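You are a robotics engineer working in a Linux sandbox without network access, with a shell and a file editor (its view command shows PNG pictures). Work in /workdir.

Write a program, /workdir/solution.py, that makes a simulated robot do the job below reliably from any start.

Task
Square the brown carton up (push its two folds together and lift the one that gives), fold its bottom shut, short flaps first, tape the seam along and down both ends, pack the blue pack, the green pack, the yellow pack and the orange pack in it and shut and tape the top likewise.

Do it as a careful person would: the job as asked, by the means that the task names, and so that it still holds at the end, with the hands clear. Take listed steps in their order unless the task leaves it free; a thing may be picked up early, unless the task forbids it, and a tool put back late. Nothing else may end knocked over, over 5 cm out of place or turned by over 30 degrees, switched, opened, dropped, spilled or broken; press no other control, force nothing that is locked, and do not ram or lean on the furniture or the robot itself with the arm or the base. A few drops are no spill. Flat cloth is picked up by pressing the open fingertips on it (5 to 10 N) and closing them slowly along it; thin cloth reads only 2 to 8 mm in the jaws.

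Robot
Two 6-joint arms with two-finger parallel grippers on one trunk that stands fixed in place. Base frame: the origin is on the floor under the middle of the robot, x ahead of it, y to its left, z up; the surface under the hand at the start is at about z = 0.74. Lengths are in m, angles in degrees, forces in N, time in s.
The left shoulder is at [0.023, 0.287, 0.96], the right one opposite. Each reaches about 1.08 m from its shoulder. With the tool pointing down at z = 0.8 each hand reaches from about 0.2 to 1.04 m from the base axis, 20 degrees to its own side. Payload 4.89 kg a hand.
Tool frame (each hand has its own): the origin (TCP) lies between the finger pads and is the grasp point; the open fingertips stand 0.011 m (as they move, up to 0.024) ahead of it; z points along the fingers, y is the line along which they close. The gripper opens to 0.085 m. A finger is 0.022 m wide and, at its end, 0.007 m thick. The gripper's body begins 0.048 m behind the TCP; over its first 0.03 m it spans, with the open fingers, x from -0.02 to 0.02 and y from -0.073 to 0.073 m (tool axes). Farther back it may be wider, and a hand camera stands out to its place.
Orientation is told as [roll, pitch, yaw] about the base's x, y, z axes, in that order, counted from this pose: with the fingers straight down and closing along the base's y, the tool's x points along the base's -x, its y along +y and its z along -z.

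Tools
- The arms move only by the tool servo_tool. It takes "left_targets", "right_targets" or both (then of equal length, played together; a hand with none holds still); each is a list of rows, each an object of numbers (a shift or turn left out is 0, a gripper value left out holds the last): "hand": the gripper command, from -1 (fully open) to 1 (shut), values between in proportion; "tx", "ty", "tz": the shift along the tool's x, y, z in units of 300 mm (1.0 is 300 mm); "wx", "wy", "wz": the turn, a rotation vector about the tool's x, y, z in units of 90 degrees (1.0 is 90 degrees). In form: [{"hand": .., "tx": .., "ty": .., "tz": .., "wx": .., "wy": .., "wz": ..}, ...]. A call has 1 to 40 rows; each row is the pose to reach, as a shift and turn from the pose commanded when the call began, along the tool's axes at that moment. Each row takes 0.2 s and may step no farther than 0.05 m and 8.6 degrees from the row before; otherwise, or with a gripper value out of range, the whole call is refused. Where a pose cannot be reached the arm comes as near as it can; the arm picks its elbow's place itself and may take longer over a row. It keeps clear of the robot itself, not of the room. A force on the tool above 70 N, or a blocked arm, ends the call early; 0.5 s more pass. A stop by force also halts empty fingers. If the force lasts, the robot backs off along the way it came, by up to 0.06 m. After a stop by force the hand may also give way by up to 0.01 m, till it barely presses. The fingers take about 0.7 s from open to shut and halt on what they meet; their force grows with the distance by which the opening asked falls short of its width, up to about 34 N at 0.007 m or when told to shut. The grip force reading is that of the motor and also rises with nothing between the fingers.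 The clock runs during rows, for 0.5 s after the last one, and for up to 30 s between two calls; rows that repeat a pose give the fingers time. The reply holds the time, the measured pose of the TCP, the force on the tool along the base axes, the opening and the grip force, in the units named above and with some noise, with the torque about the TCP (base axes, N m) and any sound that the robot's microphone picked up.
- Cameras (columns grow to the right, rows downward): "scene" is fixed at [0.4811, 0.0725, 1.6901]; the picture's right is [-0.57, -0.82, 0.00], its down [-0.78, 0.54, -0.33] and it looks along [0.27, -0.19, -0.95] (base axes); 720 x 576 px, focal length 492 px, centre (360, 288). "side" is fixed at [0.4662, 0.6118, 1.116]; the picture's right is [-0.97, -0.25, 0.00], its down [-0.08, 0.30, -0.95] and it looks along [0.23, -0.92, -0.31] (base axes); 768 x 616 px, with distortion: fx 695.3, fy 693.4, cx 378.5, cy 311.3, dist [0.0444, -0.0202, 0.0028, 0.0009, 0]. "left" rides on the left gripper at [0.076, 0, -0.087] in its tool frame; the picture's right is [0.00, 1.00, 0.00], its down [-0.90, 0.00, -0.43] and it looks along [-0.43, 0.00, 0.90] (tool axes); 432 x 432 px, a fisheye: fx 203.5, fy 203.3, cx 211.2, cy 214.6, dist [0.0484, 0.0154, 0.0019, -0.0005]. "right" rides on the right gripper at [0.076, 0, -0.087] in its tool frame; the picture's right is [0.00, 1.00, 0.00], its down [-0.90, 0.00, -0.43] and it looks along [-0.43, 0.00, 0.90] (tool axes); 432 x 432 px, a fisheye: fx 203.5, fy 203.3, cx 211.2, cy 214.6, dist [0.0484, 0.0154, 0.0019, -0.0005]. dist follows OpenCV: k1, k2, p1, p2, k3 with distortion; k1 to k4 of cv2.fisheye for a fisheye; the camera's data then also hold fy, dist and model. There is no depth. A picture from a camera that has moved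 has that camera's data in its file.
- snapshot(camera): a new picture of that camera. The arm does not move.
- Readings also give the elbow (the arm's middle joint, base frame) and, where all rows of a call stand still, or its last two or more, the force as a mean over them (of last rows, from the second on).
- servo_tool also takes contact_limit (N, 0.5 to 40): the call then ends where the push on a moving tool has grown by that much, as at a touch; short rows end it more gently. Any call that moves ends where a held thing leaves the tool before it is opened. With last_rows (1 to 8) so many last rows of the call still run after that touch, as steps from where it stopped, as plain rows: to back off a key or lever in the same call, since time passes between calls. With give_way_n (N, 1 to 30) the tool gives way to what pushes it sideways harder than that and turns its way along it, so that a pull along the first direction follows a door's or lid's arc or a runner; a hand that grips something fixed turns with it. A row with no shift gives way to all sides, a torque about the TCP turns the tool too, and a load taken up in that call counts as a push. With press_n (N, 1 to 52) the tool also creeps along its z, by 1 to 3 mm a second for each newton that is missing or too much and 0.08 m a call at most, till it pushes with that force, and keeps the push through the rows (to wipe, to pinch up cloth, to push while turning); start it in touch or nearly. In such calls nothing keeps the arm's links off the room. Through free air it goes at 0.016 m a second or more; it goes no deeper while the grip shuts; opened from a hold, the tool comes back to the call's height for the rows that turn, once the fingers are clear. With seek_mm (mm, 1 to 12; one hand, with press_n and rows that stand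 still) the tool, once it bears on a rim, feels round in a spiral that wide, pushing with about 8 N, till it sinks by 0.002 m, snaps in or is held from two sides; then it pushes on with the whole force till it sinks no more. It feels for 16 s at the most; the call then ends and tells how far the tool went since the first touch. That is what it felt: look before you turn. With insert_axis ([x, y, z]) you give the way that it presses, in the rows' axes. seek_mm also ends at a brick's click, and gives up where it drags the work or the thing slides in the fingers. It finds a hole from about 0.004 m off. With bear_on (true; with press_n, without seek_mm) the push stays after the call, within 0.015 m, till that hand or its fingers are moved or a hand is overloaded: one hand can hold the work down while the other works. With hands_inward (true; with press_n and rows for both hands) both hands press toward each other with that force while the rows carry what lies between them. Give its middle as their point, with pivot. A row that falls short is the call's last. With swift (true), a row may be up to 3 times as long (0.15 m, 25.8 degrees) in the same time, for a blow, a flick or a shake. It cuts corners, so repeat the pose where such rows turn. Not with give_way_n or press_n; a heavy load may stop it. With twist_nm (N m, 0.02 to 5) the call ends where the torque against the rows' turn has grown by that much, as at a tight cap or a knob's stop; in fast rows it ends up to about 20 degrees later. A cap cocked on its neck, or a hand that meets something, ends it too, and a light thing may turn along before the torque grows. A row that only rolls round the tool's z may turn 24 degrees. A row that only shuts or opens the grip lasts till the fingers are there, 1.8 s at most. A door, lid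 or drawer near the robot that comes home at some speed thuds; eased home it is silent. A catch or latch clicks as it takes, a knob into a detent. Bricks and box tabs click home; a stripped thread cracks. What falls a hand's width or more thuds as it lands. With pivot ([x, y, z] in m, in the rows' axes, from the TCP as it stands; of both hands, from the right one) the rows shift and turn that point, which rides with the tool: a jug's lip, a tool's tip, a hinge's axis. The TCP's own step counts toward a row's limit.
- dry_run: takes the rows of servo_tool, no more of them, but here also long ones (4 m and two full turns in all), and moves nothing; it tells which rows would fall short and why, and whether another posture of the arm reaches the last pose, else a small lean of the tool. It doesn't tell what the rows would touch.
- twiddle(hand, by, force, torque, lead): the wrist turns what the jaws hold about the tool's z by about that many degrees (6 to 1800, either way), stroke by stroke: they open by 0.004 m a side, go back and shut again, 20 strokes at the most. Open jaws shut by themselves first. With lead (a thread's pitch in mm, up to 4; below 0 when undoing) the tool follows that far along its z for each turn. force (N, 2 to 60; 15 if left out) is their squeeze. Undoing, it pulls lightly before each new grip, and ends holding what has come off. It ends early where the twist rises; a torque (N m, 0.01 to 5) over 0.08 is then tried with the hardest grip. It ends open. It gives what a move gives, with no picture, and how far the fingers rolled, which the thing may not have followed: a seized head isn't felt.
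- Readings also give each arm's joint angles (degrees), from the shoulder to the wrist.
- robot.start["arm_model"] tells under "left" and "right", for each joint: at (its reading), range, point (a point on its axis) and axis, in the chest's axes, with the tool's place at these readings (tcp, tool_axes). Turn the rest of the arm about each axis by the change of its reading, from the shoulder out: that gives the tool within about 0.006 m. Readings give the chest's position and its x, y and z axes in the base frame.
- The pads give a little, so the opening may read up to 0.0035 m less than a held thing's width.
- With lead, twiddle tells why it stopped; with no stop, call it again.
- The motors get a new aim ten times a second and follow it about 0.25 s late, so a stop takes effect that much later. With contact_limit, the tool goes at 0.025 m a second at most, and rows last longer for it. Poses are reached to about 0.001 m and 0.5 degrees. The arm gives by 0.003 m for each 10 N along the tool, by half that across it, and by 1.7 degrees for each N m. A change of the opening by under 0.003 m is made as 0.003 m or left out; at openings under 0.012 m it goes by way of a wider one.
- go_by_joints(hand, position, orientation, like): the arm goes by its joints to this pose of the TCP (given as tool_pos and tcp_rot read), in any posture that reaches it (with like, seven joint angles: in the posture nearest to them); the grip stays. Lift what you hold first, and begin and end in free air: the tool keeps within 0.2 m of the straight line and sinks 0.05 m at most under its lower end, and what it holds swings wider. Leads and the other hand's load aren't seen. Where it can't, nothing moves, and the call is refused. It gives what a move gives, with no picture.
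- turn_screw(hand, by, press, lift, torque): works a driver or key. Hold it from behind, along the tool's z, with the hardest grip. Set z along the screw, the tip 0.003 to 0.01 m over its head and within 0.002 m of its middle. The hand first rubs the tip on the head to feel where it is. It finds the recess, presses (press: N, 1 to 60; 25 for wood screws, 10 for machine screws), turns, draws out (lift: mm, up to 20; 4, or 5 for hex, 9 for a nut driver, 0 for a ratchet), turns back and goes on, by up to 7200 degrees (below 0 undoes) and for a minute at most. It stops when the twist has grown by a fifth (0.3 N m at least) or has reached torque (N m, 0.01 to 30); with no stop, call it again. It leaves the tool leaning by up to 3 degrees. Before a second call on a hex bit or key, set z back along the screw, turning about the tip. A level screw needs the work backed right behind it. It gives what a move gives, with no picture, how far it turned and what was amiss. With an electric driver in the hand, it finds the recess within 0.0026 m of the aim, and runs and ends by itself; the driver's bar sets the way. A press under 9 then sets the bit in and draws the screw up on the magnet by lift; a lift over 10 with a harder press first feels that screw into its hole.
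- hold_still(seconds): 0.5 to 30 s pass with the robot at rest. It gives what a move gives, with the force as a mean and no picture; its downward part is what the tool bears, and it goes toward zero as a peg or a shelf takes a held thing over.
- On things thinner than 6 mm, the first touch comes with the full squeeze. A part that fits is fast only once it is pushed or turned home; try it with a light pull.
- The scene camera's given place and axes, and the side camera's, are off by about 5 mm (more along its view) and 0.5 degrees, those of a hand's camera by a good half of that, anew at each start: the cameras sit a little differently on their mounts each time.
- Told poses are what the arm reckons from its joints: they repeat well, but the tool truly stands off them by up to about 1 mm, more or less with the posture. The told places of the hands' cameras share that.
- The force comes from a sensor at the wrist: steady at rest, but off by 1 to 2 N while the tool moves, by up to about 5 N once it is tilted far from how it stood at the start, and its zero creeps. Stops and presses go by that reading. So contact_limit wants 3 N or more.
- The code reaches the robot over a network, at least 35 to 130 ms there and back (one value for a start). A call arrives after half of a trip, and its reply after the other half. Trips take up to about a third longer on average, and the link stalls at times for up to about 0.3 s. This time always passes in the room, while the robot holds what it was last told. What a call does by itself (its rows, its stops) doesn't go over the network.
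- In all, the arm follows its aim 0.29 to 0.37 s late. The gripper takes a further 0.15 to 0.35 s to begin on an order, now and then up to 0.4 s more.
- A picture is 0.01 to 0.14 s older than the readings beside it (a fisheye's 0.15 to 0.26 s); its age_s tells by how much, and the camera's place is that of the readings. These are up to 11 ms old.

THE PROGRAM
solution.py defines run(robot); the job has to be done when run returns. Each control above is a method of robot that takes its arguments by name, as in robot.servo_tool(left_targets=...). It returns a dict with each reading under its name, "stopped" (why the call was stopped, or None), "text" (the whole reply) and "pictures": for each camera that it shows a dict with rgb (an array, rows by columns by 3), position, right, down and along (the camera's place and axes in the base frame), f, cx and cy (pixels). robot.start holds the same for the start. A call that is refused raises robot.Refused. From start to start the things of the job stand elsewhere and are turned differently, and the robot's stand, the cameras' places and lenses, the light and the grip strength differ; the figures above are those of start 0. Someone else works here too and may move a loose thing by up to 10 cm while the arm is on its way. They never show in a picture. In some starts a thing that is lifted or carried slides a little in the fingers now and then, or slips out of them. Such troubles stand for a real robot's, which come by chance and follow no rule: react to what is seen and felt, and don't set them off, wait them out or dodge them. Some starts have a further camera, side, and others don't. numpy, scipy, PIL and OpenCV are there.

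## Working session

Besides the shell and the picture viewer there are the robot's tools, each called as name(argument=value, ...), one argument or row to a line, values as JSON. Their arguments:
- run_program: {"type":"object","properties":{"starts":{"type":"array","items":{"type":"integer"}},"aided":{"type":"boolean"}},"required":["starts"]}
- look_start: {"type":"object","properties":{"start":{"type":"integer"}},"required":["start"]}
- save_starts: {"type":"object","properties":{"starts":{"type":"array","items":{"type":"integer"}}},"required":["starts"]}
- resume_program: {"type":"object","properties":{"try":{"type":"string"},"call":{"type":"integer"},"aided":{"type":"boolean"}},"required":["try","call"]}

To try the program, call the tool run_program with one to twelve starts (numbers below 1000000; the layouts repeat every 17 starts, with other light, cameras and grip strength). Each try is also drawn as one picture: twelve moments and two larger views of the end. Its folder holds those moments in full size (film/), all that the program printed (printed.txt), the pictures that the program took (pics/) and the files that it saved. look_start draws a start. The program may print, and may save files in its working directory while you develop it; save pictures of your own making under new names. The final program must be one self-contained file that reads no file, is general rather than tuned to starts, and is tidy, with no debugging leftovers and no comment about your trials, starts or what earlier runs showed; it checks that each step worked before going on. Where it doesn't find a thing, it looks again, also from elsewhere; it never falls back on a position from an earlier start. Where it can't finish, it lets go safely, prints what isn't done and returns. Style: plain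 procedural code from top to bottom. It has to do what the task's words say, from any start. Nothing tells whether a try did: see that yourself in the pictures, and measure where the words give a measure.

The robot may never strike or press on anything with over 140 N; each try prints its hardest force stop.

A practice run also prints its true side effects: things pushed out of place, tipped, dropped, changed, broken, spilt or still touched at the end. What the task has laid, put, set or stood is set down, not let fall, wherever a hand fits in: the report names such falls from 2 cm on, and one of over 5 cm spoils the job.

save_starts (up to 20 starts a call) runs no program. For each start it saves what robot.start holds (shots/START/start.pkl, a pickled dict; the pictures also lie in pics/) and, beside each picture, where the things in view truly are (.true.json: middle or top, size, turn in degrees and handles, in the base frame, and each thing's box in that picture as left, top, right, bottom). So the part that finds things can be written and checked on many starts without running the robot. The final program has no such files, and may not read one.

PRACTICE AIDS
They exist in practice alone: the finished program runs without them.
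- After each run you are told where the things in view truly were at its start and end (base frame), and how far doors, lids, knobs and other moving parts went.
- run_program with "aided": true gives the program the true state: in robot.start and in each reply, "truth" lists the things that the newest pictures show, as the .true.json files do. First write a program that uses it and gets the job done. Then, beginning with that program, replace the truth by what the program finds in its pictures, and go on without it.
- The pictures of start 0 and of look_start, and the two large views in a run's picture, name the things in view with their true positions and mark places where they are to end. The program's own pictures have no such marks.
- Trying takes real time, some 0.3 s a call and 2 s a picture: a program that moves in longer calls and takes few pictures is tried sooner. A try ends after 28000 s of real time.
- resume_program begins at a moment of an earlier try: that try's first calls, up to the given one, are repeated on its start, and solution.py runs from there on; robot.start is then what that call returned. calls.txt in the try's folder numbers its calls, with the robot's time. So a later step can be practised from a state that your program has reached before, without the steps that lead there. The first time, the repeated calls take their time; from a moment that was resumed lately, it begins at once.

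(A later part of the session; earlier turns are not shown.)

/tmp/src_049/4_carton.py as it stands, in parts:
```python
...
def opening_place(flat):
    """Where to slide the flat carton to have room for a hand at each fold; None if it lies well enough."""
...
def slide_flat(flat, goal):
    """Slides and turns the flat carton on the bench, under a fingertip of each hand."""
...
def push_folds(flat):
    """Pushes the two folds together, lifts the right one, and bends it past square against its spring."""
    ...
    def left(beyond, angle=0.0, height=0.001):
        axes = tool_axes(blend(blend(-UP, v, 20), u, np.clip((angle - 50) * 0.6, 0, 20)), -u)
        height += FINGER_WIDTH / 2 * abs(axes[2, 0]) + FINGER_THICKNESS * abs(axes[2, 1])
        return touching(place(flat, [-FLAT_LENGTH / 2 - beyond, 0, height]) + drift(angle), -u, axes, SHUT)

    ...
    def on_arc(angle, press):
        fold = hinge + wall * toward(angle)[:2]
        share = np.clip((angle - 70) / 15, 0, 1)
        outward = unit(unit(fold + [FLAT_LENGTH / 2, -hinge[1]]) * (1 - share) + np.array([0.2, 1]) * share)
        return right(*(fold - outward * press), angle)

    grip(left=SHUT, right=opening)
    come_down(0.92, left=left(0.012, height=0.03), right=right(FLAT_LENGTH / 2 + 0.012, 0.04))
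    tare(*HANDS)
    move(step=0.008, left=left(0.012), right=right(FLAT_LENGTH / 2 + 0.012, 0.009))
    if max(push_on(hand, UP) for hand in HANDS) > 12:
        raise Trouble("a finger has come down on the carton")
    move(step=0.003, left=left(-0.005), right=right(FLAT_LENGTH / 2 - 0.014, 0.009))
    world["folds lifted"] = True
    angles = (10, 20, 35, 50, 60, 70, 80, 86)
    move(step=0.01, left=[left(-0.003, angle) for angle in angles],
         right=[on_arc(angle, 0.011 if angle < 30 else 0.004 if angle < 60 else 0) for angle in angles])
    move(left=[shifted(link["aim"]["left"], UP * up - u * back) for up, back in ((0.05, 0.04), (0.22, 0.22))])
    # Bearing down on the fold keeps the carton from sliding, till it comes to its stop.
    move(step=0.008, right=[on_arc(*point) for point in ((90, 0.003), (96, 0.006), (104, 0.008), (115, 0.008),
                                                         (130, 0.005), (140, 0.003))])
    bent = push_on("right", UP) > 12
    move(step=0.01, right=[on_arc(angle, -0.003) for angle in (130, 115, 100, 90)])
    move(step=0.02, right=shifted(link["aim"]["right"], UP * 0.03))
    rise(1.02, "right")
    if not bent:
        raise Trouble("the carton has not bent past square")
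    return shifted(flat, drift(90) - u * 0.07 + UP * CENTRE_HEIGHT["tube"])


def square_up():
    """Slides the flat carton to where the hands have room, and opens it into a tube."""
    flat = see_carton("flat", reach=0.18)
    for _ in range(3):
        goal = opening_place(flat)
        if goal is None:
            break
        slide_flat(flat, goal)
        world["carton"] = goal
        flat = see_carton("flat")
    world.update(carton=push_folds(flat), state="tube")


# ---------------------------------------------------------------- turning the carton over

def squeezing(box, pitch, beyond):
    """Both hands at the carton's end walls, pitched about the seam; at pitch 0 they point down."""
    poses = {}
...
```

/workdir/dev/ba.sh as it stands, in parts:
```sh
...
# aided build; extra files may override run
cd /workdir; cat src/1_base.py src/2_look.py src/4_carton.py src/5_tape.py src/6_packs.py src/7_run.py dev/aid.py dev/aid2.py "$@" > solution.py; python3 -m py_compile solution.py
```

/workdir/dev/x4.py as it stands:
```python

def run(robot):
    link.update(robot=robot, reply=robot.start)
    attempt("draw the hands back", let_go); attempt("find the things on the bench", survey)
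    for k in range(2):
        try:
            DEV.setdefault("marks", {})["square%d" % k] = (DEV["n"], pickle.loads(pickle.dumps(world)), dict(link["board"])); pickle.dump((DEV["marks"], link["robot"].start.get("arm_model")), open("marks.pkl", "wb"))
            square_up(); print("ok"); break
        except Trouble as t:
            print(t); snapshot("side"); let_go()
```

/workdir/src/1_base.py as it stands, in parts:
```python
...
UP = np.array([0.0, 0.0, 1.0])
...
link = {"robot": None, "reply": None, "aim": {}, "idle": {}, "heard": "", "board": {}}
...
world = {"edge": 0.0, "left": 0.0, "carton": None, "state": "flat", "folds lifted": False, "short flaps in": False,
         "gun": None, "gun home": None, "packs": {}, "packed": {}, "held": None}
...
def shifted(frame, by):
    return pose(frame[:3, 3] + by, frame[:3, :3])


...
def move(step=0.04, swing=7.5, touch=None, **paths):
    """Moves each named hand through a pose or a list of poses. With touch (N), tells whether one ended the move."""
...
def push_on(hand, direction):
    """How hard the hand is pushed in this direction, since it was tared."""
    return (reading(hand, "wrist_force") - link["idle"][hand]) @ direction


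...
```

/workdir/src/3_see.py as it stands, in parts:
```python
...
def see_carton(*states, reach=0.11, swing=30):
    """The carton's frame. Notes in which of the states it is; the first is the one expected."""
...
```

```bash
cd /workdir && cat src/1_base.py src/2_look.py
```

```text
"""Erects a carton, tapes its bottom, packs it and tapes its top, with two arms.

Lengths are in metres, angles in degrees, forces in newtons. A pose is a 4 x 4 matrix in the base frame.
"""
import cv2
import numpy as np
from scipy import ndimage, optimize
from scipy.spatial.transform import Rotation

UP = np.array([0.0, 0.0, 1.0])
BENCH = 0.74
HANDS = ("left", "right")

# The carton. Its frame has the origin in the middle of the walls, x along the seam and z up.
BOARD = 0.0035
HALF_LENGTH, HALF_WIDTH, HALF_HEIGHT = 0.1068, 0.0768, 0.048  # to the middle of the board
SHORT_HINGE = 0.0435
FLAP = 0.076
FLAT_LENGTH, FLAT_THICKNESS = 0.36, 0.012
SLOT = -0.03  # where the upper flaps of the flat carton meet
SLANT = {"half open": 0.064, "tube": 0.014}  # how far the carton's top springs back from over its middle
CENTRE_HEIGHT = {"flat": 0.0, "half open": 0.0, "tube": 0.0785, "standing": 0.124, "bottom up": 0.124,
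                 "on its side": 0.0785, "upright": 0.0515, "closed": 0.0515}
SEAM = np.array([[-0.1, 0, HALF_HEIGHT + BOARD / 2], [0.1, 0, HALF_HEIGHT + BOARD / 2]])
OPEN_CARTON = np.array([0.112, 0.082, 0.125])  # half sizes, with the flaps standing
WORK_HEADING = -45.0  # with the seam on this diagonal, the two arms keep clear of each other

# Length, width and height of the packs.
PACKS = {"blue": (0.072, 0.056, 0.034), "green": (0.066, 0.045, 0.030),
         "yellow": (0.060, 0.036, 0.026), "orange": (0.075, 0.040, 0.028)}
LABEL = 0.8  # the share of a pack's length and width that the label on its top takes

# The tape gun. Its frame has x from the handle to the roller, y toward the roll and z up as it lies.
GUN_HEIGHT = 0.029
HUB, HUB_RADIUS, ROLL_RADIUS = np.array([0.035, 0.010, 0.0]), 0.036, 0.0525
ROLLER = np.array([0.142, -0.051, 0.0])
HANDLE_END, HANDLE_SIZE, HANDLE_ROUNDING = np.array([-0.1535, -0.016, 0.0]), np.array([0.1275, 0.0207, 0.032]), 0.0055
GUN_GRIP, GUN_LEAN = np.array([-0.062, -0.016, 0.0]), 45.0  # at this lean the handle's end rests on the gripper

# The hands.
OPEN, SHUT = 0.085, 0.0
FINGER_WIDTH, FINGER_THICKNESS = 0.022, 0.007
HAND_CAMERA, CAMERA_TILT = np.array([0.076, 0.0, -0.087]), 25.4
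JOINTS = [0, 1, 3, 4, 5, 6]
MOST_ROWS = 40
PARKED = {"left": [0.40, 0.45, 1.10], "right": [0.40, -0.50, 1.10]}

# Balls (x, y, z, radius in the tool frame) that cover the camera, the knuckles, the plug and the wrist.
HAND_BALLS = np.array([[0.074, 0, -0.09, 0.025], [0, 0.048, -0.055, 0.022], [0, -0.048, -0.055, 0.022],
                       [-0.04, 0, -0.11, 0.022], [0, 0, -0.17, 0.045]])

# Tints: log(red / green) and log(green / blue), less those of the carton's board.
TINTS = [("grey", -0.22, -0.33), ("wood", -0.02, -0.03), ("tape", 0.2, 0.4), ("red", 0.66, -0.23),
         ("arm", -0.59, -0.48), ("blue", -0.42, -0.65), ("green", -0.62, 0.05), ("orange", 0.4, 0.24),
         ("orange", 0.17, 0.02), ("yellow", -0.06, 0.52), ("yellow", -0.09, 0.22)]

# The middles of the twelve edges of a block that spans from -1 to 1.
BLOCK_EDGES = np.array([np.roll([0, a, b], axis) for axis in range(3) for a in (-1, 1) for b in (-1, 1)])

# The robot, its last reply, the hands' commanded poses and idle forces, sounds, and each camera's tint of the board.
link = {"robot": None, "reply": None, "aim": {}, "idle": {}, "heard": "", "board": {}}

# What is known of the things: the bench's front edge, how far left it is known to go, and where everything lies.
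world = {"edge": 0.0, "left": 0.0, "carton": None, "state": "flat", "folds lifted": False, "short flaps in": False,
         "gun": None, "gun home": None, "packs": {}, "packed": {}, "held": None}


class Trouble(Exception):
    """A step has not worked."""


class Slip(Trouble):
    """What a hand held is no longer in it."""


# ---------------------------------------------------------------- geometry

def unit(v):
    v = np.asarray(v, float)
    return v / np.linalg.norm(v)


def toward(heading):
    return np.array([np.cos(np.radians(heading)), np.sin(np.radians(heading)), 0.0])


def blend(first, second, angle):
    """The direction that leans from first toward second by the angle."""
    return first * np.cos(np.radians(angle)) + second * np.sin(np.radians(angle))


def turn(axis, angle):
    return Rotation.from_rotvec(unit(axis) * np.radians(angle)).as_matrix()


def pose(position, rotation):
    result = np.eye(4)
    result[:3, :3], result[:3, 3] = rotation, position
    return result


def level_pose(x, y, heading, height=0.0):
    return pose([x, y, BENCH + height], turn(UP, heading))


def heading_of(frame):
    return np.degrees(np.arctan2(frame[1, 0], frame[0, 0]))


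def place(frame, points):
    """Points of the frame, in the base frame."""
    return np.asarray(points, float) @ frame[:3, :3].T + frame[:3, 3]


def shifted(frame, by):
    return pose(frame[:3, 3] + by, frame[:3, :3])


def gap_between(first, second):
    """Distance and angle from one pose to another."""
    angle = Rotation.from_matrix(first[:3, :3].T @ second[:3, :3]).magnitude()
    return np.linalg.norm(first[:3, 3] - second[:3, 3]), np.degrees(angle)


def between(first, second, share):
    swing = Rotation.from_matrix(first[:3, :3].T @ second[:3, :3]).as_rotvec()
    return pose(first[:3, 3] * (1 - share) + second[:3, 3] * share,
                first[:3, :3] @ Rotation.from_rotvec(swing * share).as_matrix())


def clearance(block, half_sizes, balls):
    """The smallest gap between a block and some balls (x, y, z, radius)."""
    balls = np.reshape(balls, (-1, 4))
    beyond = abs(place(np.linalg.inv(block), balls[:, :3])) - half_sizes
    return (np.linalg.norm(np.maximum(beyond, 0), axis=1) - balls[:, 3]).min(initial=1.0)


def tool_axes(fingers, camera_side):
    z = unit(fingers)
    x = unit(camera_side - z * np.dot(camera_side, z))
    return np.column_stack([x, np.cross(z, x), z])


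def tool_with(tool_point, at, axes):
    """The tool pose with these axes that has one of its own points at a given place."""
    return pose(at - axes @ np.asarray(tool_point, float), axes)


def fingertips(opening):
    """How far the fingertips stand ahead of the TCP."""
    return np.sqrt(0.055 ** 2 - (opening / 2 - 0.007) ** 2) - 0.031


def touching(point, normal, axes, opening, finger=0):
    """The tool pose that has one fingertip (finger = +1 or -1 along y) or both (0) on a plane."""
    half = FINGER_THICKNESS / 2 if finger else opening / 2 + FINGER_THICKNESS
    clear = FINGER_WIDTH / 2 * abs(normal @ axes[:, 0]) + half * abs(normal @ axes[:, 1])
    tip = [0, finger * (opening + FINGER_THICKNESS) / 2, fingertips(opening)]
    return tool_with(tip, point + normal * clear, axes)


# ---------------------------------------------------------------- arms

def reading(hand, name):
    return np.asarray(link["reply"][f"{hand}_{name}"], float)


def tool_pose(hand):
    rotation = Rotation.from_euler("xyz", reading(hand, "tcp_rot"), degrees=True).as_matrix()
    return pose(reading(hand, "tool_pos"), rotation @ np.diag([-1.0, 1.0, -1.0]))


def arm_chain(hand, angles):
    """The tool pose at these joint angles, with each joint's axis and a point on it."""
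    start = link["robot"].start
    model = start["arm_model"][hand]
    frame = pose(start["chest position"], np.transpose(start["chest axes"]))
    axes, points = [], []
    for joint, angle in zip(JOINTS, angles):
        axis, point = unit(model["axis"][joint]), np.array(model["point"][joint])
        axes.append(frame[:3, :3] @ axis)
        points.append(place(frame, point))
        rotation = turn(axis, angle - model["at"][joint])
        frame = frame @ pose(point - rotation @ point, rotation)
    tool = pose(model["tcp"], tool_axes(model["tool_axes"][2], model["tool_axes"][0]))
    return frame @ tool, np.array(axes), np.array(points)


def shoulder(hand):
    start = link["robot"].start
    return np.add(start["chest position"], start["arm_model"][hand]["point"][0])


def arm_balls(hand, angles):
    """Balls that cover the lower half of the forearm and the wrist's first two joints."""
    _, _, elbow, first, second, _ = arm_chain(hand, angles)[2]
    return [[*point, 0.052] for point in (*np.linspace(elbow, first, 5)[2:], 1.4 * first - 0.4 * second, second)]


def posture(hand, target):
    """Joint angles for a tool pose, elbow up, or None if the arm would be near a limit or the bench."""
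    offset = target[:3, 3] - shoulder(hand)
    angles = np.array([-np.degrees(np.arctan2(offset[1], offset[0])), 25.0, 85.0, 110.0, 90.0, 0.0])
    for _ in range(40):
        tool, axes, points = arm_chain(hand, angles)
        z = tool[:3, 2]
        error = np.r_[target[:3, 3] - tool[:3, 3], 0.3 * np.cross(z, target[:3, 2])]
        if np.linalg.norm(error) < 3e-4:
            break
        slope = np.hstack([np.cross(axes, tool[:3, 3] - points), 0.3 * (axes - np.outer(axes @ z, z))])[:5]
        step = np.degrees(np.linalg.solve(slope @ slope.T + 1e-5 * np.eye(5), slope @ error))
        angles[:5] += step * min(1.0, 15 / abs(step).max())
        angles[2] = max(angles[2], 5.0)
    else:
        return None
    angles[5] = np.degrees(np.arctan2(np.cross(tool[:3, 0], target[:3, 0]) @ axes[5], tool[:3, 0] @ target[:3, 0]))
    if clearance(level_pose(world["edge"] + 1, 0, 0, -1), np.array([1, 9, 1]), arm_balls(hand, angles)) < 0:
        return None
    low, high = np.array(link["robot"].start["arm_model"][hand]["range"])[JOINTS].T
    return angles if np.all((angles > low + [4, 4, 14, 4, 4, 4]) & (angles < high - 4)) else None


def reaches(hand, *targets):
    """Whether the arm can go through these poses, one after the other."""
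    before = None
    for target in targets:
        angles = posture(hand, target)
        if angles is None or (before is not None and abs(angles - before).max() > 120):
            return False
        before = angles
    return True


def least_lean(hand, path_for, leans):
    """The first of the leans with which the arm reaches a whole path."""
    return next((lean for lean in leans if reaches(hand, *path_for(lean))), leans[-1])


def grips(hand, width):
    return abs(reading(hand, "finger_gap") - width) < 0.008


def servo(**arguments):
    try:
        link["reply"] = link["robot"].servo_tool(**arguments)
    except link["robot"].Refused as refusal:
        raise Trouble(f"a move was refused: {refusal}") from refusal
    link["heard"] += " ".join(line for line in link["reply"]["text"].splitlines() if line.startswith("heard"))
    held = world["held"]
    if held and not grips(held["hand"], held["width"]):
        world["held"] = None
        link["aim"].update({hand: tool_pose(hand) for hand in HANDS})
        raise Slip(f"the {held['name']} has slipped out of the fingers")
    return link["reply"]


def servo_row(start, target):
    step = np.linalg.inv(start) @ target
    values = np.r_[step[:3, 3] / 0.3, Rotation.from_matrix(step[:3, :3]).as_rotvec() / (np.pi / 2)]
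    return dict(zip(("tx", "ty", "tz", "wx", "wy", "wz"), values.tolist()))


def subdivide(paths, step, swing):
    """Splits the legs of the hands' paths into rows of at most this length and angle."""
    rows = {hand: [] for hand in paths}
    here = {hand: link["aim"][hand] for hand in paths}
    for leg in range(max(len(path) for path in paths.values())):
        there = {hand: path[min(leg, len(path) - 1)] for hand, path in paths.items()}
        longest = np.max([gap_between(here[hand], there[hand]) for hand in paths], axis=0)
        count = max(1, int(np.ceil(max(longest[0] / step, longest[1] / swing) - 1e-6)))
        for hand in paths:
            rows[hand] += [between(here[hand], there[hand], (k + 1) / count) for k in range(count)]
        here = there
    return rows


def move(step=0.04, swing=7.5, touch=None, **paths):
    """Moves each named hand through a pose or a list of poses. With touch (N), tells whether one ended the move."""
    paths = {hand: path if isinstance(path, list) else [path] for hand, path in paths.items()}
    options = {"contact_limit": touch} if touch else {}
    for _ in range(12):
        rows = subdivide(paths, step, swing)
        sent = {hand: rows[hand][:MOST_ROWS] for hand in rows}
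        reply = servo(**{f"{hand}_targets": [servo_row(link["aim"][hand], row) for row in sent[hand]] for hand in sent},
                      **options)
        why = reply["stopped"] or ("a pose is out of reach" if "out of reach" in reply["text"] else "")
        for hand in HANDS if why else sent:
            link["aim"][hand] = tool_pose(hand) if why else sent[hand][-1]
        done = MOST_ROWS
        if "as much as was asked" in why:
            return True
        if "left the tool" in why:  # open fingers have only come off the carton: go on from the nearest row
            misses = np.sum([[gap_between(row, link["aim"][hand]) @ np.array([1, 0.003]) for row in sent[hand]]
                             for hand in sent], axis=0)
            done = int(np.argmin(misses))
        elif why:
            raise Trouble(why)
        paths = {hand: rows[hand][done:] for hand in rows if rows[hand][done:]}
        if not paths:
            return False
    raise Trouble("a move is stopped again and again")


def grip(**openings):
    servo(**{f"{hand}_targets": [{"hand": float(np.clip(1 - 2 * opening / OPEN, -1, 1))}] * 2
                          for hand, opening in openings.items()})


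def raised(hand, target, height):
    """The pose lifted to this height, and drawn toward the shoulder as far as the arm needs."""
    target = shifted(target, UP * max(0.0, height - target[2, 3]))
    inward = unit((shoulder(hand) - target[:3, 3]) * [1, 1, 0])
    for distance in np.arange(0, 0.3, 0.015):
        if reaches(hand, shifted(target, inward * distance)):
            return shifted(target, inward * distance)
    return target


def travel(**targets):
    """Moves through free air by the joints, so that the wrist rolls the way round that its range allows."""
    starts, ends = {}, {}
    for hand, target in targets.items():
        link["aim"][hand] = tool_pose(hand)
        starts[hand], ends[hand] = reading(hand, "joint angles")[JOINTS], posture(hand, target)
        if ends[hand] is None:
            raise Trouble("a pose is out of reach")
    legs = 1 + int(max(abs(ends[hand] - starts[hand]).max() for hand in targets) / 7)
    move(step=0.048, swing=8.4, **{
        hand: [arm_chain(hand, starts[hand] + (ends[hand] - starts[hand]) * k / legs)[0] for k in range(1, legs)]
        + [target] for hand, target in targets.items()})


def come_down(height, **targets):
    """Travels at this height to above the targets, and goes down to them."""
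    travel(**{hand: raised(hand, target, height) for hand, target in targets.items()})
    move(step=0.03, **targets)


def rise(height, *hands):
    move(step=0.03, **{hand: [shifted(link["aim"][hand], UP * 0.01), raised(hand, link["aim"][hand], height)]
                       for hand in hands})


def park(*hands):
    targets = {hand: pose(PARKED[hand], tool_axes(-UP, toward(180))) for hand in hands}
    targets = {hand: target for hand, target in targets.items() if gap_between(tool_pose(hand), target)[0] > 0.01}
    if targets:
        travel(**targets)


def tare(*hands):
    for hand in hands:
        link["idle"][hand] = reading(hand, "wrist_force")


def push_on(hand, direction):
    """How hard the hand is pushed in this direction, since it was tared."""
    return (reading(hand, "wrist_force") - link["idle"][hand]) @ direction


def bear(hand, force, normal=UP, give=0.0004, deepest=0.016):
    """Steps against a surface until the hand presses on it with this force; returns how far it went."""
    depth = 0.0
    for _ in range(10):
        missing = force - push_on(hand, normal)
        if abs(missing) < 0.12 * force or (missing > 0 and depth >= deepest):
            break
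        step = np.clip(missing * give, -0.004, 0.004)
        depth += step
        move(**{hand: shifted(link["aim"][hand], -normal * step)})
    if push_on(hand, normal) < force / 2:
        raise Trouble(f"the {hand} hand finds nothing to press on")
    return depth


# ---------------------------------------------------------------- cameras

def sample(picture, image, points):
    """The values of an image of this picture's size where the points appear; NaN outside it."""
    axes = np.transpose([picture["right"], picture["down"], picture["along"]])
    x, y, z = ((np.reshape(points, (-1, 3)) - picture["position"]) @ axes).T
    off = np.hypot(x, y) + 1e-9
    if picture.get("model") == "fisheye":
        angle = np.arctan2(off, z)
        scale = angle * np.polyval([*picture["dist"][::-1], 1], angle ** 2) / off
    else:
        scale = 1 / np.maximum(z, 1e-3)
    pixels = [picture["cy"] + picture.get("fy", picture["f"]) * y * scale, picture["cx"] + picture["f"] * x * scale]
    return ndimage.map_coordinates(image, pixels, order=1, cval=np.nan).reshape(np.shape(points)[:-1])


def rays(picture, pixels):
    """The directions in which the camera sees these pixels (column, row)."""
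    lens = np.array([[picture["f"], 0, picture["cx"]], [0, picture.get("fy", picture["f"]), picture["cy"]], [0, 0, 1]])
    pixels = np.reshape(pixels, (-1, 1, 2)).astype(float)
    if picture.get("model") == "fisheye":
        flat = cv2.fisheye.undistortPoints(pixels, lens, np.array(picture["dist"], float))
    else:
        flat = cv2.undistortPoints(pixels, lens, None)
    return flat[:, 0] @ np.array([picture["right"], picture["down"]]) + picture["along"]


def at_height(picture, pixels, height):
    """The points at this height over the bench that appear at these pixels."""
    directions, eye = rays(picture, pixels), np.asarray(picture["position"])
    return eye + directions * (BENCH + height - eye[2]) / np.minimum(directions[:, 2:], -1e-3)


def grid(*ranges):
    return np.stack(np.meshgrid(*ranges, indexing="ij"), axis=-1)


def with_tints(picture, camera):
    """Adds each pixel's light, whiteness, warmth and nearest tint. A camera's first picture must show the bench."""
    logs = np.log(cv2.GaussianBlur(picture["rgb"].astype(np.float32), (0, 0), 0.6) + 4)
    tint, light = logs[..., :2] - logs[..., 1:], logs.max(axis=2)
    if camera not in link["board"]:
        points = grid(np.arange(0.62, 0.95, 0.01), np.arange(-0.52, 0.0, 0.01), [BENCH]).reshape(-1, 3)
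        layers = [cv2.blur(layer, (5, 5)) for layer in (*cv2.split(tint), light)]
        seen = np.column_stack([sample(picture, layer, points) for layer in layers])
        lit = seen[seen[:, 2] > np.nanpercentile(seen[:, 2], 80) - 0.5, :2]
        warmest = lit[np.argsort(lit.sum(axis=1))][int(0.7 * len(lit)):int(0.9 * len(lit))]
        link["board"][camera] = np.median(warmest, axis=0)
    tint -= link["board"][camera]
    nearest = np.argmin([np.linalg.norm(tint - np.float32(known), axis=2) for _, *known in TINTS], axis=0)
    dark = light < np.log(20)
    return {**picture, "light": light, "white": logs.min(axis=2), "warmth": np.where(dark, -0.3, tint.sum(axis=2)),
            "tint": np.where(dark, 0, nearest)}


def coloured(picture, *names):
    return np.float32([name in names for name, *_ in TINTS])[picture["tint"]]


def snapshot(camera):
    return with_tints(link["robot"].snapshot(camera=camera)["pictures"][camera], camera)


def look_at(hand, point, distance, aside=0.0):
    """A picture of a point by the hand's camera, from as nearly above it as the arm reaches."""
    outward = turn(UP, aside) @ unit((point - shoulder(hand)) * [1, 1, 0])
    for lean in range(0, 70, 10):
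        target = tool_with(HAND_CAMERA + distance * np.array([-0.1, 0, 1]), point,
                           tool_axes(blend(-UP, outward, lean), -outward))
        if reaches(hand, target):
            break
    shift, angle = gap_between(link["aim"][hand], target)
    if shift > 0.03 or angle > 12:
        travel(**{hand: target})
    return snapshot(hand)


def search(what, hand, point, distance, find):
    """Looks at the point, then from elsewhere, till find gives a frame; then looks again from above that."""
    for offset in ((0, 0, 0), (0, 0.12, 0.05), None, (0, -0.12, 0.05), (-0.12, 0, 0.05), (0.06, 0, 0.08)):
        if offset is None:
            park(hand)
        frame = find(snapshot("scene") if offset is None else look_at(hand, point + offset, distance))
        if frame is not None and (offset != (0, 0, 0) or np.linalg.norm((frame[:3, 3] - point)[:2]) > 0.05):
            closer = find(look_at(hand, frame[:3, 3], distance))
            frame = frame if closer is None else closer
        if frame is not None:
            return frame
    raise Trouble(f"the {what} is not to be seen")


# ---------------------------------------------------------------- outlines

def outline_scores(picture, layers, block, places, width, rate):
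    """For each place (x, y, heading) of a block, the mean rating of the layers' steps across its outline.

    A block is a matrix whose columns lead from its middle to three of its faces, and the height of that middle.
    """
    eye = np.asarray(picture["position"])
    spans = Rotation.from_rotvec(np.radians(places[:, 2:]) * UP).as_matrix() @ block[0]
    centres = np.column_stack([places[:, :2], np.full(len(places), BENCH + block[1])])
    eye_in_block = np.linalg.solve(spans, (eye - centres)[..., None])[..., 0]
    which, edge = np.nonzero((eye_in_block[:, None] * BLOCK_EDGES > 1).sum(axis=2) == 1)
    outward, halves = (np.einsum("nij,nj->ni", spans[which], part[edge]) for part in (BLOCK_EDGES, BLOCK_EDGES == 0))
    sight = centres[which] + outward - eye
    normals = np.cross(halves, sight / np.linalg.norm(sight, axis=1, keepdims=True))
    lengths = np.linalg.norm(normals, axis=1) + 1e-9
    normals *= (np.sign((normals * outward).sum(axis=1)) * width / lengths)[:, None]
    points = (eye + sight)[:, None] + halves[:, None] * np.linspace(-0.9, 0.9, 9 if len(places) > 3000 else 36)[:, None]
    inside, outside = points - normals[:, None], points + normals[:, None]
    steps = np.array([sample(picture, layer, inside) - sample(picture, layer, outside) for layer in layers])
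    ratings = rate(np.nan_to_num(steps))
    return np.bincount(which, ratings * lengths, len(places)) / (np.bincount(which, lengths, len(places)) + 1e-9)


def mean_step(steps):
    return np.clip(steps, -1, 1).mean(axis=(0, 2))


def sharpness(steps):
    """Rates a step of either sign that runs along each third of an edge."""
    thirds = steps.reshape(*steps.shape[:2], 3, -1).mean(axis=3)
    return np.log1p(np.linalg.norm(thirds, axis=0) / 0.05).mean(axis=1)


def fit_block(picture, layers, block, guess, reach, swing, widths, rate=mean_step):
    """Searches round the guess, coarse to fine, for the level pose in which a block's outline fits; with its score."""
    steps = np.array([1, 1, np.degrees(1 / np.linalg.norm(block[0][:2].sum(axis=1)))]) * widths[0]
    counts = np.ceil(np.array([reach, reach, swing]) / steps)
    places = [*guess[:2, 3], heading_of(guess)] + grid(*[np.arange(-n, n + 1) for n in counts]).reshape(-1, 3) * steps
    top = np.array([*guess[:2, 3], BENCH + block[1] + block[0][2, 2]])
    pixel = np.linalg.norm(top - picture["position"]) / picture["f"]
    for width in np.maximum(widths, 1.2 * pixel):
        blurred = [cv2.GaussianBlur(layer.astype(np.float32), (0, 0), 0.4 * width / pixel) for layer in layers]
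        scores = outline_scores(picture, blurred, block, places, width, rate)
        scores -= 0.04 * np.linalg.norm(places[:, :2] - guess[:2, 3], axis=1) / reach
        best = places[np.argsort(-scores)[:20]]
        steps /= 2
        places = (best[:, None] + grid(*[(-1, 0, 1)] * 3).reshape(-1, 3) * steps).reshape(-1, 3)
        places = np.unique(places.round(6), axis=0)
    return scores.max(), level_pose(*best[0], block[1])


def patches(mask, least):
    """The convex outlines (pixels) of the mask's patches with at least this many pixels."""
    mask = cv2.morphologyEx(mask.astype(np.uint8), cv2.MORPH_CLOSE, np.ones((3, 3), np.uint8))
    hulls = [cv2.convexHull(line) for line in cv2.findContours(mask, cv2.RETR_EXTERNAL, cv2.CHAIN_APPROX_NONE)[0]]
    return [hull for hull in hulls if cv2.contourArea(hull) >= least]


def centre_and_area(picture, hull, height):
    moments = cv2.moments(at_height(picture, hull, height)[:, None, :2].astype(np.float32) * 1000)
    area = max(moments["m00"], 1e-9)
    return np.array([moments["m10"] / area / 1000, moments["m01"] / area / 1000, BENCH + height]), area / 1e6
```

```bash
cd /workdir && python3 - <<'E'
p='src/4_carton.py'
s=open(p).read()
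old=s[s.index("    angles = (10, 20, 35, 50, 60, 70, 80, 86)\n"):s.index("    bent = push_on(")]
new='''    arc = ((10, 0.011), (20, 0.011), (35, 0.004), (50, 0.004), (60, 0), (70, 0), (80, 0), (86, 0), (86, 0.004))
    move(step=0.01, left=[left(-0.003, angle) for angle, _ in arc], right=[on_arc(*point) for point in arc])
    # Bearing down on the fold keeps the carton from sliding, till it comes to its stop.
    move(left=[shifted(link["aim"]["left"], UP * up - u * back) for up, back in ((0.05, 0.04), (0.22, 0.22))])
    move(step=0.008, right=[on_arc(*point) for point in ((90, 0.005), (96, 0.006), (104, 0.008), (115, 0.008),
                                                         (130, 0.005), (140, 0.003))])
'''
s=s.replace(old,new)
old=s[s.index("def square_up():"):s.index("# ---------------------------------------------------------------- turning the carton over")]
new='''def square_up():
    """Slides the flat carton to where the hands have room, and opens it into a tube."""
    states = ("half open", "flat", "tube") if world["folds lifted"] else ("flat",)
    flat = see_carton(*states, reach=0.18)
    if world["state"] == "tube":
        return
    for _ in range(3):
        goal = opening_place(flat)
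        if goal is None:
            break
        slide_flat(flat, goal)
        world["carton"] = goal
        flat = see_carton(*states[:2])
    world.update(carton=push_folds(flat), state="tube")


'''
s=s.replace(old,new)
open(p,'w').write(s)
E
cat dev/res2.py; cat dev/bv.sh; cat dev/bf.sh; ls runs | tail -20; cat dev/x5.py
```

```text
"""res2.py RUN n : appends a shim that restores the world logged at snapshot n and calls experiment()"""
import sys,glob,pickle,base64
d=sorted(glob.glob('/workdir/runs/%s*'%sys.argv[1]))[0]; marks,am=pickle.load(open(d+'/marks.pkl','rb')); n=int(sys.argv[2])
w=[e for e in pickle.load(open(d+'/log.pkl','rb')) if e['n']<=n][-1]['world']; bd=list(marks.values())[-1][2]
blob=base64.b64encode(pickle.dumps((w,am,bd))).decode()
open('/workdir/solution.py','a').write('''
import base64
def run(robot):
    w, am, link["board"] = pickle.loads(base64.b64decode(%r)); world.update(w); DEV["n"] = %d
    robot.start.update({"arm_model": am, "chest position": [0, 0, .96], "chest axes": np.eye(3)})
    link.update(robot=robot); servo(left_targets=[{"tx": 0.}], right_targets=[{"tx": 0.}])
    for h in HANDS: link["aim"][h] = tool_pose(h)
    experiment()
'''%(blob,n))
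#!/bin/bash
# real vision + logging (works aided or not); extra files may override run
cd /workdir; cat src/[1-7]_*.py dev/aid.py dev/aid3.py "$@" > solution.py; python3 -m py_compile solution.py
#!/bin/bash
# final build
cd /workdir; cat src/[1-7]_*.py > solution.py; python3 -m py_compile solution.py
056_start112
057_start112
058_start109
058_start112
058_start115
058_start24
059_start119
059_start120
059_start121
059_start122
059_start123
059_start124
059_start125
059_start126
059_start127
059_start128
059_start129
059_start130
060_start120
061_start120

def run(robot):
    link.update(robot=robot, reply=robot.start)
    servo(left_targets=[{"tx": 0.}], right_targets=[{"tx": 0.}])
    for h in HANDS: link["aim"][h] = tool_pose(h)
    print([(tool_pose(h)[:3, 3], reading(h, "wrist_force")) for h in HANDS])
    r = robot.snapshot(camera="side")
    for t in r["truth"]:
        if t["name"] in ("brown carton", "brown carton right wall", "brown carton left wall"): print(t["name"], t["centre"], t.get("yaw"), t.get("now"))
    robot.snapshot(camera="right"); robot.snapshot(camera="scene")
```

```bash
cd /workdir && bash dev/bv.sh dev/x4.py
```

```text
(no output)
```

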